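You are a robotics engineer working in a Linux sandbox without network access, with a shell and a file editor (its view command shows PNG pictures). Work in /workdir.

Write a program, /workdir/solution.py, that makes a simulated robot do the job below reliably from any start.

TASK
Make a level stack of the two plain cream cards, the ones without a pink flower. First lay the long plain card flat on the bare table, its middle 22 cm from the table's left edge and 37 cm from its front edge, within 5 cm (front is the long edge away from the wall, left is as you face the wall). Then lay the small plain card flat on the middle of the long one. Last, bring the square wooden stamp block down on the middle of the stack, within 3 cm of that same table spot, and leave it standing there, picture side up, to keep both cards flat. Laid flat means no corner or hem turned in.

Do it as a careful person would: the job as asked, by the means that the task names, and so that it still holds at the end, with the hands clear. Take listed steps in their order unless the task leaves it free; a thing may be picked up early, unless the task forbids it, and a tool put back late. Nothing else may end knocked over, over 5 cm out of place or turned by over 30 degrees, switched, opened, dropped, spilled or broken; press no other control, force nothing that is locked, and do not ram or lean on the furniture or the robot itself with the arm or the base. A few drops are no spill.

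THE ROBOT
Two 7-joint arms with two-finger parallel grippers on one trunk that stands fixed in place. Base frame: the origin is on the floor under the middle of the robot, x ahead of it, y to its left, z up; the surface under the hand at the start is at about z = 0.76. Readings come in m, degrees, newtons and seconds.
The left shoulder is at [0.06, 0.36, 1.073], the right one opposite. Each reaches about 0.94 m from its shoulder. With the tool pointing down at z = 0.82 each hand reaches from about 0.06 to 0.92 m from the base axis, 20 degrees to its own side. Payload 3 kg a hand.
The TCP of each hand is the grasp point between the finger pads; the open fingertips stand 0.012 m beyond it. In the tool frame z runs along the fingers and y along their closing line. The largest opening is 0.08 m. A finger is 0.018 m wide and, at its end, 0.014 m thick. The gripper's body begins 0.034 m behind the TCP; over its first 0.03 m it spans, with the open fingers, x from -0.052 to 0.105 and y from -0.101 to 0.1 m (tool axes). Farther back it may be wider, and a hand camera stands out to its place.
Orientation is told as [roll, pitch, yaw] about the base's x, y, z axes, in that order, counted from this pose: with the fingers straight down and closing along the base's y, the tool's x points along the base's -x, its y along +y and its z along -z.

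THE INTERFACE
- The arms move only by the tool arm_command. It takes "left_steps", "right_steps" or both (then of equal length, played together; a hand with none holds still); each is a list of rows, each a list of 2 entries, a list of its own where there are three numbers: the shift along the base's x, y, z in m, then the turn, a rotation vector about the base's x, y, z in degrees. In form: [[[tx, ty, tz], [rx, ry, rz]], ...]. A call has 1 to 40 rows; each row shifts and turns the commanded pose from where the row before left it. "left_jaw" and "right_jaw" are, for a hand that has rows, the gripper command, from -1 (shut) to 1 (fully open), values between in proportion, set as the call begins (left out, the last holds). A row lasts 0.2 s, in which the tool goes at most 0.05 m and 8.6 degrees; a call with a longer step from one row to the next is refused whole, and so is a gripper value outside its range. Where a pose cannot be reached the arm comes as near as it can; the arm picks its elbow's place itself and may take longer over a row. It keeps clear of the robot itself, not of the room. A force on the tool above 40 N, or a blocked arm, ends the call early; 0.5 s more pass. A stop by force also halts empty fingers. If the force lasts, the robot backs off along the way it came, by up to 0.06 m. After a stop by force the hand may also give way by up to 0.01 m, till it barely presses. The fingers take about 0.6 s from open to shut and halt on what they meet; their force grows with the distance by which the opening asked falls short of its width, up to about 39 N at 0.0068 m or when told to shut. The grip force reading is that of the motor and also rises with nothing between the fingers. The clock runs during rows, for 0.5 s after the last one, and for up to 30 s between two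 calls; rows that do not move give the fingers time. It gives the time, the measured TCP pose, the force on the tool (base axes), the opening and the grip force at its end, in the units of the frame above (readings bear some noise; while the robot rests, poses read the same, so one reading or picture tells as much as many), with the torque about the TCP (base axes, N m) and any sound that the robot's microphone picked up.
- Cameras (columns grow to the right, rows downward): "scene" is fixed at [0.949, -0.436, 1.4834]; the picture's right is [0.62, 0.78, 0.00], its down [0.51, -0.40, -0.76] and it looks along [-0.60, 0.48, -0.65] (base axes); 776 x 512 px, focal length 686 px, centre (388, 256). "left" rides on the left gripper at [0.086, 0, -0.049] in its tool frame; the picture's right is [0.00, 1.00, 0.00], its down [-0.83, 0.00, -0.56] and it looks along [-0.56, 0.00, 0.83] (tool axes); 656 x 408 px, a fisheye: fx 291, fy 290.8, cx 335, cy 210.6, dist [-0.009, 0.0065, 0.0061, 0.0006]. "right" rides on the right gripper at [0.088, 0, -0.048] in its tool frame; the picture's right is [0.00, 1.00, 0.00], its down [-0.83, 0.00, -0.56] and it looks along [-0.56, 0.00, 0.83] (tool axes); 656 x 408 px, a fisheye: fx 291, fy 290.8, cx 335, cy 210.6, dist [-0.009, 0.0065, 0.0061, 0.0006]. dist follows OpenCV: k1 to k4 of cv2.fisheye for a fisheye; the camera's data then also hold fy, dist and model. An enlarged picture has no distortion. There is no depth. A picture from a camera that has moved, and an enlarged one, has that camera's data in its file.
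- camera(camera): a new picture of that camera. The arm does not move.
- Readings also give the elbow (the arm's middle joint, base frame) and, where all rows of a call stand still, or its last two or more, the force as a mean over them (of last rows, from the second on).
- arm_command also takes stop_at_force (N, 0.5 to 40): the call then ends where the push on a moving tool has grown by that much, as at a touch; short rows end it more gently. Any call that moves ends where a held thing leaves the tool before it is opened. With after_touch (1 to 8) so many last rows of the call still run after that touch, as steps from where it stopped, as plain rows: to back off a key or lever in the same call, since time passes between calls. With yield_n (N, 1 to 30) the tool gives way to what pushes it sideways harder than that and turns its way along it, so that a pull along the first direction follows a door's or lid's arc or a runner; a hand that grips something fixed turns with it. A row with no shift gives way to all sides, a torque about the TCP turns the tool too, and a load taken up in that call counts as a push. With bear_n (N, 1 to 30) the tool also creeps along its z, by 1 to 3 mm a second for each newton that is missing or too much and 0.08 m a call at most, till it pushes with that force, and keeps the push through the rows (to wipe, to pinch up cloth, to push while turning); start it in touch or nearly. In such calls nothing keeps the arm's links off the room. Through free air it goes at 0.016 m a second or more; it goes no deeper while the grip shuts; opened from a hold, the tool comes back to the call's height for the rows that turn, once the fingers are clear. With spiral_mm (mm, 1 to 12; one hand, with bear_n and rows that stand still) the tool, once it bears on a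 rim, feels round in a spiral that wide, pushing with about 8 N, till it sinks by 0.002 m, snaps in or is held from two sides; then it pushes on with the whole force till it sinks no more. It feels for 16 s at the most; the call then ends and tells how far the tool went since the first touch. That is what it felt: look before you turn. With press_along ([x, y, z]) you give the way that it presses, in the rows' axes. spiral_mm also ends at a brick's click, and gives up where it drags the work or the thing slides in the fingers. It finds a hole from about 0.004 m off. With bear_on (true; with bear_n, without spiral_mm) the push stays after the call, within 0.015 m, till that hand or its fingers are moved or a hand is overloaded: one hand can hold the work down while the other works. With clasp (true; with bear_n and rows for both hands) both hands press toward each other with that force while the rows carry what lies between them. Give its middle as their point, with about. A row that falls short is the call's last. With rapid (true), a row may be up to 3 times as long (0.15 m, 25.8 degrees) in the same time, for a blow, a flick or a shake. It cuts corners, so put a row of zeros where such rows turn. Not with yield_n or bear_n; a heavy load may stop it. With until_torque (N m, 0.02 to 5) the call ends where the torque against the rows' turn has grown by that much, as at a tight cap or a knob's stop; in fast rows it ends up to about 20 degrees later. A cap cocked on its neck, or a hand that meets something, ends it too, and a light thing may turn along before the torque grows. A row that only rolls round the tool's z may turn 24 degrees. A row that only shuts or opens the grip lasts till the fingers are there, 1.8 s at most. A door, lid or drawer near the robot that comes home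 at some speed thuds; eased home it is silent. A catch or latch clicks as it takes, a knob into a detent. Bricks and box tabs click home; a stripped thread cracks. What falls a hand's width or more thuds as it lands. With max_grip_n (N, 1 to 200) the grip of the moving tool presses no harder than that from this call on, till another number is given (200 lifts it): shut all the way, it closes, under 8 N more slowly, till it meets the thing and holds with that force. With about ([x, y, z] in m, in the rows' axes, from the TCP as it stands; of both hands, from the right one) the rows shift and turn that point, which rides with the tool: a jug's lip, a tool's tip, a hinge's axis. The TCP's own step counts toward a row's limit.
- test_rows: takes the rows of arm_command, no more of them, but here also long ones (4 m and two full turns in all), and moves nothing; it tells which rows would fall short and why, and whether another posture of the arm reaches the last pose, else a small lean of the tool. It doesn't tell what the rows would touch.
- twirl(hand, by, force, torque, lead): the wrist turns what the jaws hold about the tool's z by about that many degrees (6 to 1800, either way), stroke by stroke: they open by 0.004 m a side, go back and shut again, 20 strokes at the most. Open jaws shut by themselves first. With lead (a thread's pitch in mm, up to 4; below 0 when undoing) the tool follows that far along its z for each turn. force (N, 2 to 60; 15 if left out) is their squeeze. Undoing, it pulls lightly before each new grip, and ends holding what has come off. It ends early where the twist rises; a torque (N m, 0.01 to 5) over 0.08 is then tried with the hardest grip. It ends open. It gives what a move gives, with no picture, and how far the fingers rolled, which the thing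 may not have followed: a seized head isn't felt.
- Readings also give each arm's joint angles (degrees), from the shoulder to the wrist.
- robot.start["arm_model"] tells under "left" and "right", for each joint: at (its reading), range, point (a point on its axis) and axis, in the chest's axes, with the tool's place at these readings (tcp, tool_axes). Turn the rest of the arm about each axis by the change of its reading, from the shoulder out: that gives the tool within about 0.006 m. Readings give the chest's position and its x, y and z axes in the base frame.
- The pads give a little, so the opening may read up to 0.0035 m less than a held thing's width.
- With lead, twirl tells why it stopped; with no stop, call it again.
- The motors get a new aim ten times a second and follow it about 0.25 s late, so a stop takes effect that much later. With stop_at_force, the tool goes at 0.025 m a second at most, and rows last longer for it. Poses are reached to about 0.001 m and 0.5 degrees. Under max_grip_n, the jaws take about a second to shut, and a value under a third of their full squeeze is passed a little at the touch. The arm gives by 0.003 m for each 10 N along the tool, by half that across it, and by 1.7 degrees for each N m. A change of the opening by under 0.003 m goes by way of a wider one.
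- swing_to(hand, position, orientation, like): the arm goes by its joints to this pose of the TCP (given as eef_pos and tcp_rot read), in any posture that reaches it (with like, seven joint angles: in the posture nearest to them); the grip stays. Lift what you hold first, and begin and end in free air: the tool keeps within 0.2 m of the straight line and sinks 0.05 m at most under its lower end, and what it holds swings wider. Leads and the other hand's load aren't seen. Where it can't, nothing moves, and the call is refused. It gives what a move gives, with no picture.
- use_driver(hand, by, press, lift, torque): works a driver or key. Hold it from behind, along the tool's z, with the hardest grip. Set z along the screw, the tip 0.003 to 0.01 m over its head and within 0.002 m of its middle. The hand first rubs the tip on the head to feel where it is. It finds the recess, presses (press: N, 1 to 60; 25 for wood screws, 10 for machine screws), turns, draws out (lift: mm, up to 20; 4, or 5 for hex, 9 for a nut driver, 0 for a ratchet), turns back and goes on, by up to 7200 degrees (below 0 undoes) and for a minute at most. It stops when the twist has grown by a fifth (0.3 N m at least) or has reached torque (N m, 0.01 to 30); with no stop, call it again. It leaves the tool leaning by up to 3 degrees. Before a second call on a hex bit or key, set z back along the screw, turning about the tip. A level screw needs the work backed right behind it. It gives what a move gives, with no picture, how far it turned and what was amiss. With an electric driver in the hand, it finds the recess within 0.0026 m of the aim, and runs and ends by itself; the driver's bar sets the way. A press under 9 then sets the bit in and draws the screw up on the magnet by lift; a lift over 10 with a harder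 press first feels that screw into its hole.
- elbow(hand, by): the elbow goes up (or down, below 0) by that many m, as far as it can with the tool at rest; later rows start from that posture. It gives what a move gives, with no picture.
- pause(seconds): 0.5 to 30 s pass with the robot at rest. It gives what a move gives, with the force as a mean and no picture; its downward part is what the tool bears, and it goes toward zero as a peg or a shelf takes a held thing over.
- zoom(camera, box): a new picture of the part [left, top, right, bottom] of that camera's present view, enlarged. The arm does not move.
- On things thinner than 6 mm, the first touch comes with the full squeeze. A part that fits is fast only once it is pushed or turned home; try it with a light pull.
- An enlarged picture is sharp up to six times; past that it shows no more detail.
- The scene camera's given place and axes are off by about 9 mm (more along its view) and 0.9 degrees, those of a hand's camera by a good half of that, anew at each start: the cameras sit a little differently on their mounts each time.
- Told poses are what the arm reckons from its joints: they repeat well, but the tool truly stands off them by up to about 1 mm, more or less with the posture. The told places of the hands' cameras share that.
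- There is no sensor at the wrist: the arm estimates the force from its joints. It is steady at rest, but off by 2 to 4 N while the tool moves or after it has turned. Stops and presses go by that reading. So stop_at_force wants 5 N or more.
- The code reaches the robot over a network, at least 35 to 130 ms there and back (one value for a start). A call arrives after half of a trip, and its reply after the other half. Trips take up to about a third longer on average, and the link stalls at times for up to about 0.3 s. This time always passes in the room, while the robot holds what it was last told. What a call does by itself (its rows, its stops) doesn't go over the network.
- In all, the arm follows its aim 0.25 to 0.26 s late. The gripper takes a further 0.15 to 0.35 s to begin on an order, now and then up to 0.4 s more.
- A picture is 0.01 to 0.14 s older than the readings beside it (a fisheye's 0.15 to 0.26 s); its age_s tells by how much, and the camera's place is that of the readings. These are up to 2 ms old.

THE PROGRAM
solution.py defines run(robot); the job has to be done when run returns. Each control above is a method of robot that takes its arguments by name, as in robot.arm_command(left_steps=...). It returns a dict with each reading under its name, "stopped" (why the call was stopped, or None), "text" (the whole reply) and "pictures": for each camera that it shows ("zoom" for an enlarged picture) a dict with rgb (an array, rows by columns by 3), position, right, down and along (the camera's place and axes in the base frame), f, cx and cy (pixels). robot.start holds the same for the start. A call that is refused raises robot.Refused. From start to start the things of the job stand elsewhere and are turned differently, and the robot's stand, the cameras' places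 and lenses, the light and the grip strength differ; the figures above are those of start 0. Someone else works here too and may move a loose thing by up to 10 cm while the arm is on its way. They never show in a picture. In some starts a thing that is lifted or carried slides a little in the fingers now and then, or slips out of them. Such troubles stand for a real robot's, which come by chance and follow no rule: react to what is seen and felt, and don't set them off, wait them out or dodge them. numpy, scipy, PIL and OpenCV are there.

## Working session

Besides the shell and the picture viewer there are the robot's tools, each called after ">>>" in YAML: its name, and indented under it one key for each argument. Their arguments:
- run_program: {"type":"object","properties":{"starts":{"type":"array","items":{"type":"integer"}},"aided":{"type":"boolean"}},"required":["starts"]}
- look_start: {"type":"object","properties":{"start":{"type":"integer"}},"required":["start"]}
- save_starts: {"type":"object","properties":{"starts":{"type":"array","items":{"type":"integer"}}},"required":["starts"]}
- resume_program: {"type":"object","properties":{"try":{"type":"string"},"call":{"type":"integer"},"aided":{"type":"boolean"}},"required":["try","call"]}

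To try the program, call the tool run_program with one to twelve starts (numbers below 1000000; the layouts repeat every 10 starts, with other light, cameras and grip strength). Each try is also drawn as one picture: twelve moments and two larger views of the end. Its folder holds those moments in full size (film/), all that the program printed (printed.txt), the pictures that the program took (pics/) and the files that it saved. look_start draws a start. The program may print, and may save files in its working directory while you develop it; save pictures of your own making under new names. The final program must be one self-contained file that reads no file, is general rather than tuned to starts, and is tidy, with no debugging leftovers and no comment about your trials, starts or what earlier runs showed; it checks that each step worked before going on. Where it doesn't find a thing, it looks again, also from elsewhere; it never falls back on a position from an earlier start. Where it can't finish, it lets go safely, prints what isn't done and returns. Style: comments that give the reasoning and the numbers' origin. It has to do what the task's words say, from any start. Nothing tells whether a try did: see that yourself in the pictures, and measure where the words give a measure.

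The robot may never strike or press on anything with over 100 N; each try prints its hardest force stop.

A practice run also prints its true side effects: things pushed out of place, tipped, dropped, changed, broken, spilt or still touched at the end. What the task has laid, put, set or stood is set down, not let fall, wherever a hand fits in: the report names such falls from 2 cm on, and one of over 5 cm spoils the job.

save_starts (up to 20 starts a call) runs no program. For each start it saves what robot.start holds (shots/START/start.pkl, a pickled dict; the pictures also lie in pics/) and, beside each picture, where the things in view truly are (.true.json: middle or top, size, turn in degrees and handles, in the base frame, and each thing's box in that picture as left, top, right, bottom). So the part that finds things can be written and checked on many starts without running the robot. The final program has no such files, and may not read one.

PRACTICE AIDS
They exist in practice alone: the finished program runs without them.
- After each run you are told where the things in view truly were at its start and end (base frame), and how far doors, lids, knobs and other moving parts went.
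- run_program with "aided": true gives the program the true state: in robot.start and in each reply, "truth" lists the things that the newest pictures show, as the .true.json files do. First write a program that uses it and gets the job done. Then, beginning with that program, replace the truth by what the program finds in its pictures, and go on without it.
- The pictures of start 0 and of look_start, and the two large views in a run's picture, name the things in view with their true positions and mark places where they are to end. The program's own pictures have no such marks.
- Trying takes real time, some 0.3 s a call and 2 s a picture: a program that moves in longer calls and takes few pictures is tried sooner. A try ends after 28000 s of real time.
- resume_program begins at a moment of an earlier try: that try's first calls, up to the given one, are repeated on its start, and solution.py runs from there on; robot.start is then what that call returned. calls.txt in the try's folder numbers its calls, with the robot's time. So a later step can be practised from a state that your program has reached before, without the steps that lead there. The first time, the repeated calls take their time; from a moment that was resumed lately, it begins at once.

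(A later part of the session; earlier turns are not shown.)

>>> run_program:
  starts: [10,11,12,13,14,15,16,17,18,19]
  aided: true

```text
start 10: the program ran to its end; ended at 90 s after 63 calls; force stops 0; side effects: none; picture: runs/013_start10/film.png
truly, at the start (base frame, m): blank card middle [0.37, 0.03, 0.76], its own corners [[0.261, 0.07, 0.76], [0.264, -0.018, 0.76], [0.479, -0.011, 0.76], [0.476, 0.078, 0.76]], 100% lying open; table left side top [0.58, 0.18, 0.76], turned -90.0 degrees; paper offcut middle [0.35, -0.13, 0.76], its own corners [[0.304, -0.094, 0.76], [0.297, -0.154, 0.76], [0.396, -0.166, 0.76], [0.403, -0.106, 0.76]], 100% lying open; rose rubber stamp middle [0.283, -0.388, 0.771], turned 108.0 degrees; porcelain palette middle [0.679, -0.266, 0.771], turned -55.0 degrees; cutting mat middle [0.701, -0.35, 0.761], turned -90.0 degrees; stamped flower card middle [0.643, -0.422, 0.763], its own corners [[0.535, -0.378, 0.763], [0.536, -0.467, 0.763], [0.752, -0.465, 0.763], [0.751, -0.377, 0.763]], 100% lying open; pink ink pad lid middle [0.762, 0.145, 0.774], turned -87.0 degrees; green ink pad lid middle [0.762, 0.24, 0.774], turned -94.0 degrees; pink ink pad middle [0.762, 0.145, 0.767], turned -87.0 degrees; green ink pad middle [0.762, 0.24, 0.767], turned -94.0 degrees; blue ink pad lid middle [0.762, 0.335, 0.774], turned -88.0 degrees; blue ink pad middle [0.762, 0.335, 0.767], turned -88.0 degrees; water brush head middle [0.718, -0.471, 0.77], turned -178.0 degrees
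truly, at the end (base frame, m): blank card middle [0.579, 0.191, 0.76], its own corners [[0.471, 0.235, 0.76], [0.471, 0.147, 0.76], [0.687, 0.147, 0.76], [0.687, 0.235, 0.76]], 100% lying open; table left side top [0.58, 0.18, 0.76], turned -90.0 degrees; paper offcut middle [0.579, 0.194, 0.761], its own corners [[0.529, 0.223, 0.761], [0.529, 0.163, 0.761], [0.629, 0.164, 0.761], [0.629, 0.224, 0.761]], 100% lying open; pink ink pad lid middle [0.762, 0.145, 0.774], turned -87.0 degrees; green ink pad lid middle [0.762, 0.24, 0.774], turned -94.0 degrees; pink ink pad middle [0.762, 0.145, 0.767], turned -87.0 degrees; green ink pad middle [0.762, 0.24, 0.767], turned -94.0 degrees; blue ink pad lid middle [0.762, 0.335, 0.774], turned -88.0 degrees; blue ink pad middle [0.762, 0.335, 0.767], turned -88.0 degrees; blue ink cap middle [0.925, 0.194, 0.822], turned -97.0 degrees; teal ink cap middle [0.925, 0.16, 0.822], turned -82.0 degrees; purple ink cap middle [0.925, 0.228, 0.822], turned -88.0 degrees; green ink cap middle [0.925, 0.126, 0.822], turned -93.0 degrees; orange ink cap middle [0.925, 0.262, 0.822], turned -85.0 degrees; blue ink bottle middle [0.925, 0.194, 0.797], turned -97.0 degrees; teal ink bottle middle [0.925, 0.16, 0.797], turned -82.0 degrees

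start 11: the program ran to its end; ended at 82 s after 62 calls; force stops 0; side effects: none; picture: runs/013_start11/film.png
truly, at the start (base frame, m): blank card middle [0.42, 0.08, 0.76], its own corners [[0.311, 0.12, 0.76], [0.314, 0.032, 0.76], [0.529, 0.039, 0.76], [0.526, 0.128, 0.76]], 100% lying open; table left side top [0.63, 0.23, 0.76], turned -90.0 degrees; paper offcut middle [0.4, -0.08, 0.76], its own corners [[0.354, -0.044, 0.76], [0.347, -0.104, 0.76], [0.446, -0.116, 0.76], [0.453, -0.056, 0.76]], 100% lying open; rose rubber stamp middle [0.351, -0.195, 0.771], turned 66.0 degrees; blue ink pad lid middle [0.812, 0.385, 0.774], turned -88.0 degrees; blue ink pad middle [0.812, 0.385, 0.767], turned -88.0 degrees; porcelain palette middle [0.729, -0.216, 0.771], turned -55.0 degrees; green ink pad lid middle [0.812, 0.29, 0.774], turned -94.0 degrees; green ink pad middle [0.812, 0.29, 0.767], turned -94.0 degrees; cutting mat middle [0.751, -0.3, 0.761], turned -90.0 degrees; pink ink pad lid middle [0.812, 0.195, 0.774], turned -87.0 degrees; stamped flower card middle [0.693, -0.372, 0.763], its own corners [[0.585, -0.328, 0.763], [0.586, -0.417, 0.763], [0.802, -0.415, 0.763], [0.801, -0.327, 0.763]], 100% lying open; pink ink pad middle [0.812, 0.195, 0.767], turned -87.0 degrees; white lamp head middle [0.846, 0.084, 1.188], turned to -0.0 degrees (shut 0.0, open 35.0)
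truly, at the end (base frame, m): blank card middle [0.63, 0.231, 0.76], its own corners [[0.522, 0.275, 0.76], [0.522, 0.186, 0.76], [0.738, 0.187, 0.76], [0.738, 0.275, 0.76]], 100% lying open; table left side top [0.63, 0.23, 0.76], turned -90.0 degrees; paper offcut middle [0.63, 0.231, 0.761], its own corners [[0.579, 0.26, 0.761], [0.58, 0.2, 0.761], [0.68, 0.201, 0.761], [0.679, 0.261, 0.761]], 100% lying open; rose rubber stamp middle [0.63, 0.23, 0.773], turned 91.0 degrees; pink ink pad lid middle [0.812, 0.195, 0.774], turned -87.0 degrees; green ink pad lid middle [0.812, 0.29, 0.774], turned -94.0 degrees; pink ink pad middle [0.812, 0.195, 0.767], turned -87.0 degrees; green ink pad middle [0.812, 0.29, 0.767], turned -94.0 degrees; blue ink pad lid middle [0.812, 0.385, 0.774], turned -88.0 degrees; blue ink pad middle [0.812, 0.385, 0.767], turned -88.0 degrees; white lamp head middle [0.846, 0.084, 1.188], turned to -0.0 degrees (shut 0.0, open 35.0); blue ink cap middle [0.975, 0.244, 0.822], turned -97.0 degrees; teal ink cap middle [0.975, 0.21, 0.822], turned -82.0 degrees; purple ink cap middle [0.975, 0.278, 0.822], turned -88.0 degrees; green ink cap middle [0.975, 0.176, 0.822], turned -93.0 degrees; orange ink cap middle [0.975, 0.312, 0.822], turned -85.0 degrees
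truly, parts that move: white lamp head turns from 0 (shut) to 35 (open) degrees: -0 at the start, -0 to -0 on the way, -0 at the end

start 12: the program ran to its end; ended at 76 s after 58 calls; force stops 0; side effects: none; picture: runs/013_start12/film.png
truly, at the start (base frame, m): blank card middle [0.37, -0.02, 0.76], its own corners [[0.261, 0.02, 0.76], [0.264, -0.068, 0.76], [0.479, -0.061, 0.76], [0.476, 0.028, 0.76]], 100% lying open; table left side top [0.58, 0.13, 0.76], turned -90.0 degrees; paper offcut middle [0.35, -0.18, 0.76], its own corners [[0.304, -0.144, 0.76], [0.297, -0.204, 0.76], [0.396, -0.216, 0.76], [0.403, -0.156, 0.76]], 100% lying open; rose rubber stamp middle [0.355, -0.335, 0.771], turned 117.0 degrees; porcelain palette middle [0.679, -0.316, 0.771], turned -55.0 degrees; green ink pad lid middle [0.762, 0.19, 0.774], turned -94.0 degrees; pink ink pad lid middle [0.762, 0.095, 0.774], turned -87.0 degrees; green ink pad middle [0.762, 0.19, 0.767], turned -94.0 degrees; pink ink pad middle [0.762, 0.095, 0.767], turned -87.0 degrees; blue ink pad lid middle [0.762, 0.285, 0.774], turned -88.0 degrees; blue ink pad middle [0.762, 0.285, 0.767], turned -88.0 degrees; cutting mat middle [0.701, -0.4, 0.761], turned -90.0 degrees; stamped flower card middle [0.643, -0.472, 0.763], its own corners [[0.535, -0.428, 0.763], [0.536, -0.517, 0.763], [0.752, -0.515, 0.763], [0.751, -0.427, 0.763]], 100% lying open; blue ink cap middle [0.925, 0.144, 0.822], turned -97.0 degrees; purple ink cap middle [0.925, 0.178, 0.822], turned -88.0 degrees; teal ink cap middle [0.925, 0.11, 0.822], turned -82.0 degrees
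truly, at the end (base frame, m): blank card middle [0.58, 0.13, 0.76], its own corners [[0.472, 0.174, 0.76], [0.472, 0.086, 0.76], [0.688, 0.086, 0.76], [0.688, 0.175, 0.76]], 100% lying open; table left side top [0.58, 0.13, 0.76], turned -90.0 degrees; paper offcut middle [0.581, 0.131, 0.761], its own corners [[0.531, 0.161, 0.761], [0.531, 0.101, 0.761], [0.631, 0.101, 0.761], [0.631, 0.161, 0.761]], 100% lying open; pink ink pad lid middle [0.762, 0.095, 0.774], turned -87.0 degrees; pink ink pad middle [0.762, 0.095, 0.767], turned -87.0 degrees; green ink pad lid middle [0.762, 0.19, 0.774], turned -94.0 degrees; green ink pad middle [0.762, 0.19, 0.767], turned -94.0 degrees; blue ink pad lid middle [0.762, 0.285, 0.774], turned -88.0 degrees; blue ink pad middle [0.762, 0.285, 0.767], turned -88.0 degrees; green ink bottle middle [0.925, 0.076, 0.797], turned -93.0 degrees; green ink cap middle [0.925, 0.076, 0.822], turned -93.0 degrees; teal ink bottle middle [0.925, 0.11, 0.797], turned -82.0 degrees; teal ink cap middle [0.925, 0.11, 0.822], turned -82.0 degrees; blue ink bottle middle [0.925, 0.144, 0.797], turned -97.0 degrees; blue ink cap middle [0.925, 0.144, 0.822], turned -97.0 degrees; purple ink bottle middle [0.925, 0.178, 0.797], turned -88.0 degrees

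start 13: the program ran to its end; ended at 87 s after 63 calls; force stops 0; side effects: none; picture: runs/013_start13/film.png
truly, at the start (base frame, m): blank card middle [0.37, -0.07, 0.76], its own corners [[0.261, -0.03, 0.76], [0.264, -0.118, 0.76], [0.479, -0.11, 0.76], [0.476, -0.022, 0.76]], 100% lying open; table left side top [0.58, 0.08, 0.76], turned -90.0 degrees; paper offcut middle [0.35, -0.23, 0.76], its own corners [[0.304, -0.194, 0.76], [0.297, -0.254, 0.76], [0.396, -0.266, 0.76], [0.403, -0.206, 0.76]], 100% lying open; rose rubber stamp middle [0.359, -0.367, 0.771], turned -149.0 degrees; green ink pad lid middle [0.762, 0.14, 0.774], turned -94.0 degrees; blue ink pad lid middle [0.762, 0.235, 0.774], turned -88.0 degrees; green ink pad middle [0.762, 0.14, 0.767], turned -94.0 degrees; blue ink pad middle [0.762, 0.235, 0.767], turned -88.0 degrees; pink ink pad lid middle [0.762, 0.045, 0.774], turned -87.0 degrees; porcelain palette middle [0.679, -0.365, 0.771], turned -55.0 degrees; pink ink pad middle [0.762, 0.045, 0.767], turned -87.0 degrees; white lamp head middle [0.796, -0.066, 1.188], turned to -0.0 degrees (shut 0.0, open 35.0); yellow ink cap middle [0.925, 0.196, 0.822], turned -98.0 degrees; orange ink cap middle [0.925, 0.162, 0.822], turned -85.0 degrees; red ink cap middle [0.925, 0.23, 0.822], turned -84.0 degrees; purple ink cap middle [0.925, 0.128, 0.822], turned -88.0 degrees
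truly, at the end (base frame, m): blank card middle [0.58, 0.081, 0.76], its own corners [[0.472, 0.125, 0.76], [0.472, 0.037, 0.76], [0.688, 0.037, 0.76], [0.688, 0.125, 0.76]], 100% lying open; table left side top [0.58, 0.08, 0.76], turned -90.0 degrees; paper offcut middle [0.579, 0.081, 0.761], its own corners [[0.529, 0.111, 0.761], [0.529, 0.051, 0.761], [0.629, 0.051, 0.761], [0.629, 0.111, 0.761]], 100% lying open; rose rubber stamp middle [0.58, 0.081, 0.773], turned -180.0 degrees; pink ink pad lid middle [0.762, 0.045, 0.774], turned -87.0 degrees; green ink pad lid middle [0.762, 0.14, 0.774], turned -94.0 degrees; pink ink pad middle [0.762, 0.045, 0.767], turned -87.0 degrees; green ink pad middle [0.762, 0.14, 0.767], turned -94.0 degrees; blue ink pad lid middle [0.762, 0.235, 0.774], turned -88.0 degrees; blue ink pad middle [0.762, 0.235, 0.767], turned -88.0 degrees; white lamp head middle [0.796, -0.066, 1.188], turned to -0.0 degrees (shut 0.0, open 35.0); blue ink cap middle [0.925, 0.094, 0.822], turned -97.0 degrees; teal ink cap middle [0.925, 0.06, 0.822], turned -82.0 degrees; purple ink cap middle [0.925, 0.128, 0.822], turned -88.0 degrees; green ink cap middle [0.925, 0.026, 0.822], turned -93.0 degrees; orange ink cap middle [0.925, 0.162, 0.822], turned -85.0 degrees
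truly, parts that move: white lamp head turns from 0 (shut) to 35 (open) degrees: -0 at the start, -0 to -0 on the way, -0 at the end

start 14: the program ran to its end; ended at 87 s after 63 calls; force stops 0; side effects: none; picture: runs/013_start14/film.png
truly, at the start (base frame, m): blank card middle [0.37, 0.03, 0.76], its own corners [[0.261, 0.07, 0.76], [0.264, -0.018, 0.76], [0.479, -0.011, 0.76], [0.476, 0.078, 0.76]], 100% lying open; table left side top [0.58, 0.18, 0.76], turned -90.0 degrees; paper offcut middle [0.35, -0.13, 0.76], its own corners [[0.304, -0.094, 0.76], [0.297, -0.154, 0.76], [0.396, -0.166, 0.76], [0.403, -0.106, 0.76]], 100% lying open; rose rubber stamp middle [0.423, -0.442, 0.771], turned -9.0 degrees; porcelain palette middle [0.679, -0.266, 0.771], turned -55.0 degrees; white lamp head middle [0.796, 0.034, 1.188], turned to -0.0 degrees (shut 0.0, open 35.0); stamped flower card middle [0.643, -0.422, 0.763], its own corners [[0.535, -0.378, 0.763], [0.536, -0.467, 0.763], [0.752, -0.465, 0.763], [0.751, -0.377, 0.763]], 100% lying open; cutting mat middle [0.701, -0.35, 0.761], turned -90.0 degrees; green ink pad lid middle [0.762, 0.24, 0.774], turned -94.0 degrees; green ink pad middle [0.762, 0.24, 0.767], turned -94.0 degrees; pink ink pad lid middle [0.762, 0.145, 0.774], turned -87.0 degrees; blue ink pad lid middle [0.762, 0.335, 0.774], turned -88.0 degrees; pink ink pad middle [0.762, 0.145, 0.767], turned -87.0 degrees; blue ink pad middle [0.762, 0.335, 0.767], turned -88.0 degrees
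truly, at the end (base frame, m): blank card middle [0.58, 0.18, 0.76], its own corners [[0.473, 0.225, 0.76], [0.472, 0.136, 0.76], [0.688, 0.135, 0.76], [0.689, 0.224, 0.76]], 100% lying open; table left side top [0.58, 0.18, 0.76], turned -90.0 degrees; paper offcut middle [0.581, 0.179, 0.761], its own corners [[0.531, 0.21, 0.761], [0.53, 0.15, 0.761], [0.63, 0.149, 0.761], [0.631, 0.209, 0.761]], 100% lying open; rose rubber stamp middle [0.581, 0.181, 0.773], turned 0.0 degrees; pink ink pad lid middle [0.762, 0.145, 0.774], turned -87.0 degrees; green ink pad lid middle [0.762, 0.24, 0.774], turned -94.0 degrees; pink ink pad middle [0.762, 0.145, 0.767], turned -87.0 degrees; green ink pad middle [0.762, 0.24, 0.767], turned -94.0 degrees; blue ink pad lid middle [0.762, 0.335, 0.774], turned -88.0 degrees; blue ink pad middle [0.762, 0.335, 0.767], turned -88.0 degrees; white lamp head middle [0.796, 0.034, 1.188], turned to -0.0 degrees (shut 0.0, open 35.0); blue ink cap middle [0.925, 0.194, 0.822], turned -97.0 degrees; teal ink cap middle [0.925, 0.16, 0.822], turned -82.0 degrees; purple ink cap middle [0.925, 0.228, 0.822], turned -88.0 degrees; green ink cap middle [0.925, 0.126, 0.822], turned -93.0 degrees; orange ink cap middle [0.925, 0.262, 0.822], turned -85.0 degrees
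truly, parts that move: white lamp head turns from 0 (shut) to 35 (open) degrees: -0 at the start, -0 to -0 on the way, -0 at the end

start 15: the program ran to its end; ended at 80 s after 62 calls; force stops 0; side effects: none; picture: runs/013_start15/film.png
truly, at the start (base frame, m): blank card middle [0.42, 0.08, 0.76], its own corners [[0.311, 0.12, 0.76], [0.314, 0.032, 0.76], [0.529, 0.039, 0.76], [0.526, 0.128, 0.76]], 100% lying open; table left side top [0.63, 0.23, 0.76], turned -90.0 degrees; paper offcut middle [0.4, -0.08, 0.76], its own corners [[0.354, -0.044, 0.76], [0.347, -0.104, 0.76], [0.446, -0.116, 0.76], [0.453, -0.056, 0.76]], 100% lying open; rose rubber stamp middle [0.287, -0.27, 0.771], turned 0.0 degrees; blue ink pad lid middle [0.812, 0.385, 0.774], turned -88.0 degrees; blue ink pad middle [0.812, 0.385, 0.767], turned -88.0 degrees; green ink pad lid middle [0.812, 0.29, 0.774], turned -94.0 degrees; green ink pad middle [0.812, 0.29, 0.767], turned -94.0 degrees; porcelain palette middle [0.729, -0.216, 0.771], turned -55.0 degrees; pink ink pad lid middle [0.812, 0.195, 0.774], turned -87.0 degrees; white lamp head middle [0.846, 0.084, 1.188], turned to -0.0 degrees (shut 0.0, open 35.0); pink ink pad middle [0.812, 0.195, 0.767], turned -87.0 degrees; cutting mat middle [0.751, -0.3, 0.761], turned -90.0 degrees; stamped flower card middle [0.693, -0.372, 0.763], its own corners [[0.585, -0.328, 0.763], [0.586, -0.417, 0.763], [0.802, -0.415, 0.763], [0.801, -0.327, 0.763]], 100% lying open
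truly, at the end (base frame, m): blank card middle [0.63, 0.232, 0.76], its own corners [[0.522, 0.276, 0.76], [0.522, 0.188, 0.76], [0.738, 0.187, 0.76], [0.738, 0.276, 0.76]], 100% lying open; table left side top [0.63, 0.23, 0.76], turned -90.0 degrees; paper offcut middle [0.631, 0.234, 0.761], its own corners [[0.58, 0.263, 0.761], [0.581, 0.203, 0.761], [0.681, 0.204, 0.761], [0.68, 0.264, 0.761]], 100% lying open; rose rubber stamp middle [0.652, 0.234, 0.773], turned 3.0 degrees; pink ink pad lid middle [0.812, 0.195, 0.774], turned -87.0 degrees; green ink pad lid middle [0.812, 0.29, 0.774], turned -94.0 degrees; pink ink pad middle [0.812, 0.195, 0.767], turned -87.0 degrees; green ink pad middle [0.812, 0.29, 0.767], turned -94.0 degrees; blue ink pad lid middle [0.812, 0.385, 0.774], turned -88.0 degrees; blue ink pad middle [0.812, 0.385, 0.767], turned -88.0 degrees; white lamp head middle [0.846, 0.084, 1.188], turned to -0.0 degrees (shut 0.0, open 35.0); blue ink cap middle [0.975, 0.244, 0.822], turned -97.0 degrees; teal ink cap middle [0.975, 0.21, 0.822], turned -82.0 degrees; purple ink cap middle [0.975, 0.278, 0.822], turned -88.0 degrees; green ink cap middle [0.975, 0.176, 0.822], turned -93.0 degrees; orange ink cap middle [0.975, 0.312, 0.822], turned -85.0 degrees
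truly, parts that move: white lamp head turns from 0 (shut) to 35 (open) degrees: -0 at the start, -0 to -0 on the way, -0 at the end

start 16: the program ran to its end; ended at 127 s after 98 calls; force stops 0; side effects: none; picture: runs/013_start16/film.png
truly, at the start (base frame, m): blank card middle [0.42, -0.02, 0.76], its own corners [[0.311, 0.02, 0.76], [0.314, -0.068, 0.76], [0.529, -0.061, 0.76], [0.526, 0.028, 0.76]], 100% lying open; table left side top [0.63, 0.13, 0.76], turned -90.0 degrees; paper offcut middle [0.4, -0.18, 0.76], its own corners [[0.354, -0.144, 0.76], [0.347, -0.204, 0.76], [0.446, -0.216, 0.76], [0.453, -0.156, 0.76]], 100% lying open; rose rubber stamp middle [0.293, -0.375, 0.771], turned -132.0 degrees; green ink pad lid middle [0.812, 0.19, 0.774], turned -94.0 degrees; porcelain palette middle [0.729, -0.316, 0.771], turned -55.0 degrees; green ink pad middle [0.812, 0.19, 0.767], turned -94.0 degrees; blue ink pad lid middle [0.812, 0.285, 0.774], turned -88.0 degrees; blue ink pad middle [0.812, 0.285, 0.767], turned -88.0 degrees; pink ink pad lid middle [0.812, 0.095, 0.774], turned -87.0 degrees; pink ink pad middle [0.812, 0.095, 0.767], turned -87.0 degrees; cutting mat middle [0.751, -0.4, 0.761], turned -90.0 degrees; stamped flower card middle [0.693, -0.472, 0.763], its own corners [[0.585, -0.428, 0.763], [0.586, -0.517, 0.763], [0.802, -0.515, 0.763], [0.801, -0.427, 0.763]], 100% lying open; white lamp head middle [0.846, -0.016, 1.188], turned to -0.0 degrees (shut 0.0, open 35.0); orange ink cap middle [0.975, 0.212, 0.822], turned -85.0 degrees; purple ink cap middle [0.975, 0.178, 0.822], turned -88.0 degrees
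truly, at the end (base frame, m): blank card middle [0.63, 0.131, 0.76], its own corners [[0.522, 0.175, 0.76], [0.522, 0.087, 0.76], [0.738, 0.087, 0.76], [0.738, 0.175, 0.76]], 100% lying open; table left side top [0.63, 0.13, 0.76], turned -90.0 degrees; paper offcut middle [0.4, -0.181, 0.76], its own corners [[0.354, -0.145, 0.76], [0.347, -0.205, 0.76], [0.445, -0.217, 0.76], [0.453, -0.157, 0.76]], 100% lying open; pink ink pad lid middle [0.812, 0.095, 0.774], turned -87.0 degrees; pink ink pad middle [0.812, 0.095, 0.767], turned -87.0 degrees; green ink pad lid middle [0.812, 0.19, 0.774], turned -94.0 degrees; green ink pad middle [0.812, 0.19, 0.767], turned -94.0 degrees; blue ink pad lid middle [0.812, 0.285, 0.774], turned -88.0 degrees; blue ink pad middle [0.812, 0.285, 0.767], turned -88.0 degrees; green ink cap middle [0.975, 0.076, 0.822], turned -93.0 degrees; green ink bottle middle [0.975, 0.076, 0.797], turned -93.0 degrees; teal ink cap middle [0.975, 0.11, 0.822], turned -82.0 degrees; teal ink bottle middle [0.975, 0.11, 0.797], turned -82.0 degrees; blue ink cap middle [0.975, 0.144, 0.822], turned -97.0 degrees; blue ink bottle middle [0.975, 0.144, 0.797], turned -97.0 degrees; purple ink cap middle [0.975, 0.178, 0.822], turned -88.0 degrees
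truly, parts that move: white lamp head turns from 0 (shut) to 35 (open) degrees: -0 at the start, -0 to -0 on the way, -0 at the end

start 17: the program ran to its end; ended at 83 s after 63 calls; force stops 0; side effects: none; picture: runs/013_start17/film.png
truly, at the start (base frame, m): blank card middle [0.37, 0.03, 0.76], its own corners [[0.261, 0.07, 0.76], [0.264, -0.018, 0.76], [0.479, -0.011, 0.76], [0.476, 0.078, 0.76]], 100% lying open; table left side top [0.58, 0.18, 0.76], turned -90.0 degrees; paper offcut middle [0.35, -0.13, 0.76], its own corners [[0.304, -0.094, 0.76], [0.297, -0.154, 0.76], [0.396, -0.166, 0.76], [0.403, -0.106, 0.76]], 100% lying open; rose rubber stamp middle [0.339, -0.44, 0.771], turned 38.0 degrees; pink ink pad lid middle [0.762, 0.145, 0.774], turned -87.0 degrees; green ink pad lid middle [0.762, 0.24, 0.774], turned -94.0 degrees; pink ink pad middle [0.762, 0.145, 0.767], turned -87.0 degrees; green ink pad middle [0.762, 0.24, 0.767], turned -94.0 degrees; white lamp head middle [0.796, 0.034, 1.188], turned to -0.0 degrees (shut 0.0, open 35.0); blue ink pad lid middle [0.762, 0.335, 0.774], turned -88.0 degrees; blue ink pad middle [0.762, 0.335, 0.767], turned -88.0 degrees; porcelain palette middle [0.679, -0.266, 0.771], turned -55.0 degrees; cutting mat middle [0.701, -0.35, 0.761], turned -90.0 degrees; stamped flower card middle [0.643, -0.422, 0.763], its own corners [[0.535, -0.378, 0.763], [0.536, -0.467, 0.763], [0.752, -0.465, 0.763], [0.751, -0.377, 0.763]], 100% lying open; blue ink cap middle [0.925, 0.194, 0.822], turned -97.0 degrees; teal ink cap middle [0.925, 0.16, 0.822], turned -82.0 degrees
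truly, at the end (base frame, m): blank card middle [0.58, 0.181, 0.76], its own corners [[0.472, 0.225, 0.76], [0.472, 0.136, 0.76], [0.688, 0.137, 0.76], [0.688, 0.226, 0.76]], 100% lying open; table left side top [0.58, 0.18, 0.76], turned -90.0 degrees; paper offcut middle [0.58, 0.181, 0.761], its own corners [[0.53, 0.211, 0.761], [0.53, 0.151, 0.761], [0.63, 0.152, 0.761], [0.629, 0.212, 0.761]], 100% lying open; rose rubber stamp middle [0.581, 0.181, 0.773], turned 0.0 degrees; pink ink pad lid middle [0.762, 0.145, 0.774], turned -87.0 degrees; green ink pad lid middle [0.762, 0.24, 0.774], turned -94.0 degrees; pink ink pad middle [0.762, 0.145, 0.767], turned -87.0 degrees; green ink pad middle [0.762, 0.24, 0.767], turned -94.0 degrees; blue ink pad lid middle [0.762, 0.335, 0.774], turned -88.0 degrees; blue ink pad middle [0.762, 0.335, 0.767], turned -88.0 degrees; white lamp head middle [0.796, 0.034, 1.188], turned to -0.0 degrees (shut 0.0, open 35.0); blue ink cap middle [0.925, 0.194, 0.822], turned -97.0 degrees; teal ink cap middle [0.925, 0.16, 0.822], turned -82.0 degrees; purple ink cap middle [0.925, 0.228, 0.822], turned -88.0 degrees; green ink cap middle [0.925, 0.126, 0.822], turned -93.0 degrees; orange ink cap middle [0.925, 0.262, 0.822], turned -85.0 degrees
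truly, parts that move: white lamp head turns from 0 (shut) to 35 (open) degrees: -0 at the start, -0 to -0 on the way, -0 at the end

start 18: the program ran to its end; ended at 84 s after 62 calls; force stops 0; side effects: none; picture: runs/013_start18/film.png
truly, at the start (base frame, m): blank card middle [0.37, 0.13, 0.76], its own corners [[0.261, 0.17, 0.76], [0.264, 0.082, 0.76], [0.479, 0.089, 0.76], [0.476, 0.178, 0.76]], 100% lying open; table left side top [0.58, 0.28, 0.76], turned -90.0 degrees; paper offcut middle [0.35, -0.03, 0.76], its own corners [[0.304, 0.006, 0.76], [0.297, -0.054, 0.76], [0.396, -0.066, 0.76], [0.403, -0.006, 0.76]], 100% lying open; rose rubber stamp middle [0.232, -0.219, 0.771], turned -10.0 degrees; porcelain palette middle [0.679, -0.166, 0.771], turned -55.0 degrees; cutting mat middle [0.701, -0.25, 0.761], turned -90.0 degrees; stamped flower card middle [0.643, -0.322, 0.763], its own corners [[0.535, -0.278, 0.763], [0.536, -0.367, 0.763], [0.752, -0.365, 0.763], [0.751, -0.277, 0.763]], 100% lying open; green ink pad lid middle [0.762, 0.34, 0.774], turned -94.0 degrees
truly, at the end (base frame, m): blank card middle [0.606, 0.348, 0.76], its own corners [[0.502, 0.4, 0.76], [0.496, 0.311, 0.76], [0.711, 0.296, 0.76], [0.717, 0.385, 0.76]], 100% lying open; table left side top [0.58, 0.28, 0.76], turned -90.0 degrees; paper offcut middle [0.605, 0.349, 0.761], its own corners [[0.556, 0.38, 0.761], [0.555, 0.32, 0.761], [0.655, 0.318, 0.761], [0.656, 0.378, 0.761]], 100% lying open; rose rubber stamp middle [0.578, 0.281, 0.771], turned 0.0 degrees; pink ink pad lid middle [0.762, 0.245, 0.774], turned -87.0 degrees; green ink pad lid middle [0.762, 0.34, 0.774], turned -94.0 degrees; pink ink pad middle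 [0.762, 0.245, 0.767], turned -87.0 degrees; green ink pad middle [0.762, 0.34, 0.767], turned -94.0 degrees; blue ink pad lid middle [0.762, 0.435, 0.774], turned -88.0 degrees; blue ink pad middle [0.762, 0.435, 0.767], turned -88.0 degrees; blue ink cap middle [0.925, 0.294, 0.822], turned -97.0 degrees; teal ink cap middle [0.925, 0.26, 0.822], turned -82.0 degrees; purple ink cap middle [0.925, 0.328, 0.822], turned -88.0 degrees; green ink cap middle [0.925, 0.226, 0.822], turned -93.0 degrees; orange ink cap middle [0.925, 0.362, 0.822], turned -85.0 degrees; blue ink bottle middle [0.925, 0.294, 0.797], turned -97.0 degrees

start 19: the program ran to its end; ended at 76 s after 62 calls; force stops 0; side effects: none; picture: runs/013_start19/film.png
truly, at the start (base frame, m): blank card middle [0.37, 0.03, 0.76], its own corners [[0.261, 0.07, 0.76], [0.264, -0.018, 0.76], [0.479, -0.011, 0.76], [0.476, 0.078, 0.76]], 100% lying open; table left side top [0.58, 0.18, 0.76], turned -90.0 degrees; paper offcut middle [0.35, -0.13, 0.76], its own corners [[0.304, -0.094, 0.76], [0.297, -0.154, 0.76], [0.396, -0.166, 0.76], [0.403, -0.106, 0.76]], 100% lying open; rose rubber stamp middle [0.389, -0.207, 0.771], turned -15.0 degrees; green ink pad lid middle [0.762, 0.24, 0.774], turned -94.0 degrees; white lamp head middle [0.796, 0.034, 1.188], turned to -0.0 degrees (shut 0.0, open 35.0); green ink pad middle [0.762, 0.24, 0.767], turned -94.0 degrees; blue ink pad lid middle [0.762, 0.335, 0.774], turned -88.0 degrees; pink ink pad lid middle [0.762, 0.145, 0.774], turned -87.0 degrees; porcelain palette middle [0.679, -0.266, 0.771], turned -55.0 degrees; blue ink pad middle [0.762, 0.335, 0.767], turned -88.0 degrees; pink ink pad middle [0.762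, 0.145, 0.767], turned -87.0 degrees; cutting mat middle [0.701, -0.35, 0.761], turned -90.0 degrees; stamped flower card middle [0.643, -0.422, 0.763], its own corners [[0.535, -0.378, 0.763], [0.536, -0.467, 0.763], [0.752, -0.465, 0.763], [0.751, -0.377, 0.763]], 100% lying open
truly, at the end (base frame, m): blank card middle [0.579, 0.18, 0.76], its own corners [[0.471, 0.224, 0.76], [0.471, 0.135, 0.76], [0.687, 0.137, 0.76], [0.687, 0.225, 0.76]], 100% lying open; table left side top [0.58, 0.18, 0.76], turned -90.0 degrees; paper offcut middle [0.578, 0.18, 0.761], its own corners [[0.528, 0.209, 0.761], [0.528, 0.149, 0.761], [0.628, 0.15, 0.761], [0.628, 0.21, 0.761]], 100% lying open; rose rubber stamp middle [0.58, 0.181, 0.773], turned 0.0 degrees; pink ink pad lid middle [0.762, 0.145, 0.774], turned -87.0 degrees; green ink pad lid middle [0.762, 0.24, 0.774], turned -94.0 degrees; pink ink pad middle [0.762, 0.145, 0.767], turned -87.0 degrees; green ink pad middle [0.762, 0.24, 0.767], turned -94.0 degrees; blue ink pad lid middle [0.762, 0.335, 0.774], turned -88.0 degrees; blue ink pad middle [0.762, 0.335, 0.767], turned -88.0 degrees; white lamp head middle [0.796, 0.034, 1.188], turned to -0.0 degrees (shut 0.0, open 35.0); blue ink cap middle [0.925, 0.194, 0.822], turned -97.0 degrees; teal ink cap middle [0.925, 0.16, 0.822], turned -82.0 degrees; purple ink cap middle [0.925, 0.228, 0.822], turned -88.0 degrees; green ink cap middle [0.925, 0.126, 0.822], turned -93.0 degrees; orange ink cap middle [0.925, 0.262, 0.822], turned -85.0 degrees
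truly, parts that move: white lamp head turns from 0 (shut) to 35 (open) degrees: -0 at the start, -0 to -0 on the way, -0 at the end
```

```bash
cd /workdir && for s in 10 11 12 13 14 15 16 17 18 19; do echo == $s; grep -E "RES|Trace|Error" runs/013_start$s/log.txt | cut -c1-170; done
```

```text
== 10
RES True 0.7721 0.0614 1.2 0.0614 1.5 None None
RES carry 0.0614 1.5 None 0.772
RES stamp right 0.0 22.3 None
== 11
RES True 0.7723 0.0614 1.6 0.0614 1.0 None None
RES carry 0.0611 1.9 None 0.772
RES stamp left 0.0477 23.8 None
== 12
RES True 0.7725 0.0602 1.8 0.0602 1.7 None None
RES carry 0.0602 2.1 None 0.772
RES stamp right 0.0 23.6 None
Traceback (most recent call last):
== 13
RES True 0.7721 0.0615 1.2 0.0615 1.8 None None
RES carry 0.0615 0.9 None 0.772
RES stamp right 0.0478 25.2 None
== 14
RES True 0.7724 0.0615 1.5 0.0615 1.4 None None
RES carry 0.0615 1.2 None 0.772
RES stamp right 0.0477 26.2 None
== 15
RES True 0.7725 0.0615 1.7 0.0615 1.4 None None
RES carry 0.0615 1.4 None 0.773
RES stamp left 0.048 23.9 None
== 16
RES False 0.7721 0.072 0.1 0.0559 0.1 stopped in row 6 (left hand): the held thing left the tool; the commanded pose is now the measured one None
RES False 0.7721 0.058 0.0 0.058 0.1 None None
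RES False 0.7722 0.058 0.1 0.058 0.0 None None
RES False 0.7722 0.058 0.0 0.058 0.1 None None
RES carry 0.0798 0.0 None 0.76
RES stamp right 0.0 22.1 None
Traceback (most recent call last):
== 17
RES True 0.7725 0.0605 1.5 0.0605 1.9 None None
RES carry 0.0604 1.8 None 0.772
RES stamp right 0.0474 37.1 None
== 18
RES True 0.772 0.0605 1.8 0.0605 1.6 None None
RES carry 0.0605 1.7 None 0.772
RES stamp left 0.047 24.7 None
== 19
RES True 0.7725 0.0613 2.4 0.0613 1.0 None None
RES carry 0.0613 1.3 None 0.772
RES stamp left 0.0476 38.8 None
```

```bash
cd /workdir && sed -n 1,24p runs/013_start18/log.txt | cut -c1-210; echo; grep -n "stamp" runs/013_start15/log.txt | cut -c1-200;  tail -16 runs/013_start15/log.txt | cut -c1-200
```

```text
t=1.2 left p=[0.3592, 0.2503, 0.9999] r=[0.5, 19.8, 0.2] F=[0.3, 1.5, -0.4] T=[-0.17, 0.01, 0.11] w=0.0801 g=0.0 stop=None
t=3.0 right p=[0.3593, -0.2502, 0.9991] r=[0.4, 19.9, 0.2] F=[-0.1, 1.0, -2.3] T=[-0.04, 0.28, 0.03] w=0.0801 g=0.0 stop=None
t=5.4 right p=[0.3603, -0.5798, 1.0008] r=[-0.2, 0.1, 0.1] F=[-0.1, 1.3, -1.4] T=[-0.15, 0.18, -0.01] w=0.0801 g=0.0 stop=None
t=7.8 left p=[0.3558, 0.1032, 0.9299] r=[-0.3, 0.0, 62.0] F=[0.2, 1.0, 1.4] T=[0.11, 0.3, 0.18] w=0.0801 g=0.1 stop=None
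t=11.7 left p=[0.355, 0.1543, 0.9299] r=[-0.2, 0.0, -58.2] F=[0.1, -0.2, 0.8] T=[-0.14, -0.26, -0.07] w=0.0801 g=0.1 stop=None
t=14.0 left p=[0.3399, 0.1286, 0.9297] r=[0.2, 0.1, 2.2] F=[0.3, 1.2, 1.4] T=[-0.13, 0.1, -0.09] w=0.0801 g=0.1 stop=None
t=15.3 left p=[0.3695, 0.1294, 0.8013] r=[-0.1, 0.0, 1.6] F=[0.3, 1.2, 0.9] T=[-0.17, -0.08, -0.1] w=0.0501 g=0.0 stop=None
t=16.2 left p=[0.3702, 0.1302, 0.7881] r=[-0.1, 0.1, 2.2] F=[0.1, 0.1, 1.7] T=[0.1, 0.16, -0.14] w=0.0501 g=0.1 stop=None
t=17.4 left p=[0.3693, 0.1298, 0.7771] r=[-0.2, 0.0, 2.2] F=[0.2, 1.0, 1.4] T=[-0.15, 0.08, 0.04] w=0.0501 g=0.1 stop=None
t=19.8 left p=[0.3694, 0.1297, 0.7732] r=[-0.1, 0.0, 2.2] F=[-1.0, 0.4, 0.0] T=[0.11, -0.12, 0.1] w=0.0501 g=0.0 stop=stopped in row 9 (left hand): the force on the tool changed by as much as w
t=21.8 left p=[0.3694, 0.1295, 0.773] r=[-0.1, 0.0, 2.2] F=[-0.3, -0.3, 0.3] T=[-0.02, -0.29, 0.0] w=0.0501 g=0.0 stop=None
t=28.3 left p=[0.58, 0.2807, 0.7728] r=[0.0, 0.0, 0.0] F=[-1.5, -1.0, 3.2] T=[0.12, -0.19, -0.09] w=0.0501 g=0.1 stop=None
t=29.7 left p=[0.5796, 0.2805, 0.8012] r=[-0.1, -0.1, 0.0] F=[-0.2, -0.1, -1.5] T=[0.11, -0.12, 0.0] w=0.0501 g=0.0 stop=None
t=30.9 left p=[0.5498, 0.2803, 0.929] r=[0.2, -0.2, 0.1] F=[0.6, 0.0, -2.2] T=[0.17, -0.11, -0.19] w=0.0801 g=0.1 stop=None
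   TRUE blank card [0.58   0.2808 0.76  ] -0.1 0.76 1.0
t=33.4 left p=[0.3199, -0.0266, 0.9301] r=[0.3, 0.1, -6.9] F=[-0.7, 0.8, -0.4] T=[-0.04, -0.16, -0.16] w=0.0801 g=0.1 stop=None
t=34.7 left p=[0.3499, -0.0298, 0.8005] r=[-0.1, 0.2, -7.1] F=[-0.8, -0.8, 0.2] T=[0.08, -0.21, -0.23] w=0.0759 g=0.0 stop=None
t=35.6 left p=[0.3502, -0.0296, 0.7893] r=[-0.1, 0.2, -7.1] F=[-0.3, -0.7, -0.7] T=[0.11, 0.13, -0.05] w=0.0759 g=0.0 stop=None
t=36.8 left p=[0.3504, -0.0304, 0.7767] r=[0.2, -0.2, -6.6] F=[-0.8, -0.5, 0.1] T=[0.0, -0.25, 0.1] w=0.0759 g=0.1 stop=None
t=39.4 left p=[0.3502, -0.0301, 0.772] r=[0.2, -0.2, -6.6] F=[0.0, -0.1, 0.7] T=[0.1, 0.09, -0.02] w=0.0759 g=0.0 stop=stopped in row 10 (left hand): the force on the tool changed by as much as 
t=42.9 left p=[0.3502, -0.0299, 0.7721] r=[0.1, -0.2, -6.6] F=[0.9, 0.0, 0.6] T=[0.18, 0.2, -0.11] w=0.0605 g=1.8 stop=None
t=44.2 left p=[0.35, -0.0299, 0.784] r=[0.1, -0.2, -6.6] F=[1.1, 0.7, -1.6] T=[0.11, 0.22, -0.16] w=0.0605 g=1.6 stop=None
   TRUE paper offcut [ 0.35  -0.029  0.772] -6.9 0.772 1.0
RES True 0.772 0.0605 1.8 0.0605 1.6 None None

43:RES stamp left 0.048 23.9 None
51:   TRUE {'name': 'rose rubber stamp', 'centre': [0.652, 0.234, 0.773], 'size': [0.048, 0.048, 0.023], 'yaw': 3.0, 'tilt': 0, 'foot_top_z': [0.761, 0.784]}
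t=58.2 left p=[0.2573, -0.2712, 0.9291] r=[0.4, 0.0, 0.3] F=[-0.6, -1.6, -3.3] T=[0.31, 0.06, -0.04] w=0.0801 g=0.1 stop=None
t=59.5 left p=[0.2868, -0.2701, 0.821] r=[-0.1, -0.1, -0.3] F=[0.3, 0.9, 0.1] T=[0.07, 0.06, -0.02] w=0.0801 g=0.1 stop=None
t=60.6 left p=[0.3476, -0.2512, 0.8195] r=[-0.2, -0.2, 0.1] F=[1.8, -0.5, -1.6] T=[0.17, 0.05, -0.1] w=0.0801 g=0.0 stop=None
t=62.1 left p=[0.3464, -0.2526, 0.7771] r=[0.3, 0.1, 0.1] F=[2.9, -0.1, -1.1] T=[0.04, 0.24, -0.04] w=0.0801 g=0.1 stop=None
t=64.5 left p=[0.3466, -0.2523, 0.777] r=[0.3, 0.1, 0.0] F=[1.3, -0.3, 0.0] T=[-0.01, 0.08, 0.05] w=0.048 g=23.9 stop=None
t=65.7 left p=[0.3469, -0.2527, 0.7886] r=[0.3, 0.1, 0.0] F=[1.8, 0.0, -0.8] T=[0.29, 0.14, -0.11] w=0.048 g=24.3 stop=None
t=72.0 left p=[0.631, 0.2318, 0.7889] r=[0.0, 0.1, 0.0] F=[1.8, -2.9, -2.1] T=[0.31, 0.08, -0.22] w=0.048 g=23.9 stop=None
RES stamp left 0.048 23.9 None
t=73.0 left p=[0.6302, 0.2313, 0.7809] r=[0.1, 0.1, -0.1] F=[0.9, -1.6, 0.7] T=[0.24, -0.06, -0.02] w=0.048 g=23.4 stop=None
t=75.1 left p=[0.6307, 0.232, 0.778] r=[0.1, 0.0, -0.1] F=[0.0, 1.4, -0.2] T=[-0.08, 0.2, 0.07] w=0.048 g=23.6 stop=stopped in row 8 (left hand): the force on the tool changed by as much as w
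t=77.0 left p=[0.6307, 0.232, 0.778] r=[0.1, 0.0, -0.1] F=[0.5, 1.1, -0.9] T=[-0.14, 0.26, 0.13] w=0.0801 g=0.0 stop=None
t=78.6 left p=[0.6306, 0.2324, 0.8176] r=[-0.2, 0.3, 0.0] F=[0.1, 0.5, -2.7] T=[0.01, 0.12, -0.11] w=0.0801 g=0.0 stop=None
t=79.7 left p=[0.5995, 0.2318, 0.9294] r=[-0.2, -0.1, 0.0] F=[-0.3, 0.7, -4.6] T=[0.04, 0.03, -0.08] w=0.0801 g=0.1 stop=None
   TRUE paper offcut [0.6305 0.2335 0.761 ] 0.6 0.761 1.0
   TRUE blank card [0.63   0.2318 0.76  ] -0.1 0.76 1.0
   TRUE {'name': 'rose rubber stamp', 'centre': [0.652, 0.234, 0.773], 'size': [0.048, 0.048, 0.023], 'yaw': 3.0, 'tilt': 0, 'foot_top_z': [0.761, 0.784]}
```

```bash
cd /workdir && cat > dev/tl.py <<'EOF'
import pickle,sys,numpy as np
for d in sys.argv[1:]:
    M=pickle.load(open(d+'/meta.pkl','rb')); print('==',d); last={}
    for m in M:
        out=[]
        for n in ('blank card','paper offcut','rose rubber stamp'):
            t=m['truth'].get(n)
            if t is None: continue
            c=np.array(t['centre'])
            if n not in last or np.linalg.norm(c-last[n])>0.004: out.append(f"{n.split()[-1]} {c} {t.get('yaw','')}"); last[n]=c
        if out: print('  ',m['tag'],m['hand'],np.round(m['pos'],3),'|',' ; '.join(out))
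EOF
python3 dev/tl.py runs/013_start1[0-9]; cat runs/013_start18/printed.txt | head; ls runs/013_start18
```

```text
== runs/013_start10
   survey left [0.36 0.25 1.  ] | card [0.37 0.03 0.76]  ; offcut [ 0.35 -0.13  0.76]  ; stamp [ 0.283 -0.388  0.771] 108.0
   long_done left [0.55  0.18  0.931] | card [0.579 0.18  0.76 ] 
   small_lift left [ 0.35  -0.13   0.785] | offcut [ 0.35  -0.13   0.772] 
   small_over left [0.58  0.18  0.784] | offcut [0.58  0.181 0.772] 
   small_rel left [0.579 0.18  0.774] | offcut [0.579 0.181 0.761] 
   end right [0.549 0.18  0.931] | card [0.579 0.191 0.76 ]  ; offcut [0.579 0.194 0.761] 
== runs/013_start11
   survey left [0.36 0.25 1.  ] | card [0.42 0.08 0.76]  ; offcut [ 0.4  -0.08  0.76]  ; stamp [ 0.351 -0.195  0.771] 66.0
   long_done left [0.601 0.23  0.93 ] | card [0.63  0.231 0.76 ] 
   small_lift left [ 0.401 -0.08   0.784] | offcut [ 0.4   -0.08   0.772] 
   small_over left [0.628 0.23  0.784] | offcut [0.628 0.229 0.771] 
   small_rel left [0.63  0.231 0.774] | offcut [0.63  0.231 0.761] 
   stamp_over left [0.63  0.231 0.788] | stamp [0.63  0.231 0.783] 91.0
   end left [0.601 0.231 0.93 ] | stamp [0.63  0.23  0.773] 91.0
== runs/013_start12
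   survey left [0.36 0.25 1.  ] | card [ 0.37 -0.02  0.76]  ; offcut [ 0.35 -0.18  0.76]  ; stamp [ 0.355 -0.335  0.771] 117.0
   long_done left [0.551 0.13  0.93 ] | card [0.58 0.13 0.76] 
   small_lift left [ 0.35  -0.18   0.784] | offcut [ 0.35  -0.18   0.772] 
   small_over left [0.58  0.129 0.785] | offcut [0.58  0.13  0.772] 
   small_rel left [0.581 0.131 0.775] | offcut [0.581 0.131 0.761] 
== runs/013_start13
   survey left [0.36 0.25 1.  ] | card [ 0.37 -0.07  0.76]  ; offcut [ 0.35 -0.23  0.76]  ; stamp [ 0.359 -0.367  0.771] -149.0
   long_done left [0.549 0.08  0.929] | card [0.58  0.081 0.76 ] 
   small_lift left [ 0.35  -0.23   0.784] | offcut [ 0.35  -0.23   0.772] 
   small_over left [0.58  0.082 0.784] | offcut [0.58  0.082 0.772] 
   small_rel left [0.58  0.081 0.774] | offcut [0.579 0.081 0.761] 
   stamp_over right [0.579 0.082 0.788] | stamp [0.579 0.081 0.783] -180.0
   end right [0.55  0.082 0.929] | stamp [0.58  0.081 0.773] -180.0
== runs/013_start14
   survey left [0.36  0.25  1.001] | card [0.37 0.03 0.76]  ; offcut [ 0.35 -0.13  0.76]  ; stamp [ 0.423 -0.442  0.771] -9.0
   long_done left [0.55 0.18 0.93] | card [0.58 0.18 0.76] 
   small_lift left [ 0.35  -0.13   0.784] | offcut [ 0.35  -0.13   0.772] 
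   small_over left [0.58  0.18  0.784] | offcut [0.58  0.179 0.772] 
   small_rel left [0.581 0.18  0.774] | offcut [0.581 0.179 0.761] 
   stamp_over right [0.581 0.177 0.787] | stamp [0.581 0.178 0.783] 0.0
   end right [0.551 0.18  0.93 ] | stamp [0.581 0.181 0.773] 0.0
== runs/013_start15
   survey left [0.36  0.251 1.   ] | card [0.42 0.08 0.76]  ; offcut [ 0.4  -0.08  0.76]  ; stamp [ 0.287 -0.27   0.771] 0.0
   long_done left [0.6   0.23  0.931] | card [0.63  0.232 0.76 ] 
   small_lift left [ 0.4   -0.08   0.785] | offcut [ 0.4   -0.079  0.772] 
   small_over left [0.63  0.232 0.784] | offcut [0.63  0.233 0.772] 
   small_rel left [0.63  0.233 0.774] | offcut [0.63  0.234 0.761] 
   stamp_low left [ 0.287 -0.27   0.821] | stamp [ 0.347 -0.252  0.771] 0.0
   stamp_held left [ 0.347 -0.252  0.777] | stamp [ 0.369 -0.251  0.771] 3.0
   stamp_over left [0.631 0.232 0.789] | stamp [0.653 0.233 0.784] 3.0
   end left [0.6   0.232 0.929] | stamp [0.652 0.234 0.773] 3.0
== runs/013_start16
   survey left [0.36 0.25 1.  ] | card [ 0.42 -0.02  0.76]  ; offcut [ 0.4  -0.18  0.76]  ; stamp [ 0.293 -0.375  0.771] -132.0
   long_done left [0.599 0.13  0.931] | card [0.63  0.131 0.76 ] 
== runs/013_start17
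   survey left [0.36  0.249 1.   ] | card [0.37 0.03 0.76]  ; offcut [ 0.35 -0.13  0.76]  ; stamp [ 0.339 -0.44   0.771] 38.0
   long_done left [0.55 0.18 0.93] | card [0.58  0.181 0.76 ] 
   small_lift left [ 0.35  -0.129  0.784] | offcut [ 0.35  -0.129  0.771] 
   small_over left [0.58  0.18  0.784] | offcut [0.58  0.18  0.771] 
   small_rel left [0.58  0.182 0.776] | offcut [0.58  0.182 0.761] 
   stamp_over right [0.58  0.183 0.788] | stamp [0.58  0.183 0.783] 0.0
   end right [0.55  0.181 0.929] | stamp [0.581 0.181 0.773] 0.0
== runs/013_start18
   survey left [0.36 0.25 1.  ] | card [0.37 0.13 0.76]  ; offcut [ 0.35 -0.03  0.76]  ; stamp [ 0.232 -0.219  0.771] -10.0
   long_done left [0.55  0.28  0.929] | card [0.58  0.281 0.76 ] 
   small_lift left [ 0.35  -0.03   0.784] | offcut [ 0.35  -0.029  0.772] 
   small_over left [0.58  0.279 0.784] | offcut [0.579 0.28  0.772] 
   small_rel left [0.58  0.281 0.774] | offcut [0.579 0.281 0.761] 
   stamp_over left [0.579 0.281 0.789] | card [0.606 0.347 0.76 ]  ; offcut [0.605 0.348 0.761]  ; stamp [0.576 0.281 0.772] 0.0
== runs/013_start19
   survey left [0.36  0.251 1.   ] | card [0.37 0.03 0.76]  ; offcut [ 0.35 -0.13  0.76]  ; stamp [ 0.389 -0.207  0.771] -15.0
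   long_done left [0.55  0.181 0.929] | card [0.579 0.18  0.76 ] 
   small_lift left [ 0.351 -0.13   0.784] | offcut [ 0.35  -0.13   0.772] 
   small_over left [0.579 0.18  0.784] | offcut [0.578 0.18  0.772] 
   small_rel left [0.579 0.179 0.775] | offcut [0.578 0.18  0.761] 
   stamp_over left [0.578 0.18  0.788] | stamp [0.578 0.181 0.783] 0.0
   end left [0.55 0.18 0.93] | stamp [0.58  0.181 0.773] 0.0
calls.txt
film
film.png
log.txt
meta.pkl
pics
printed.txt
solution.py
```

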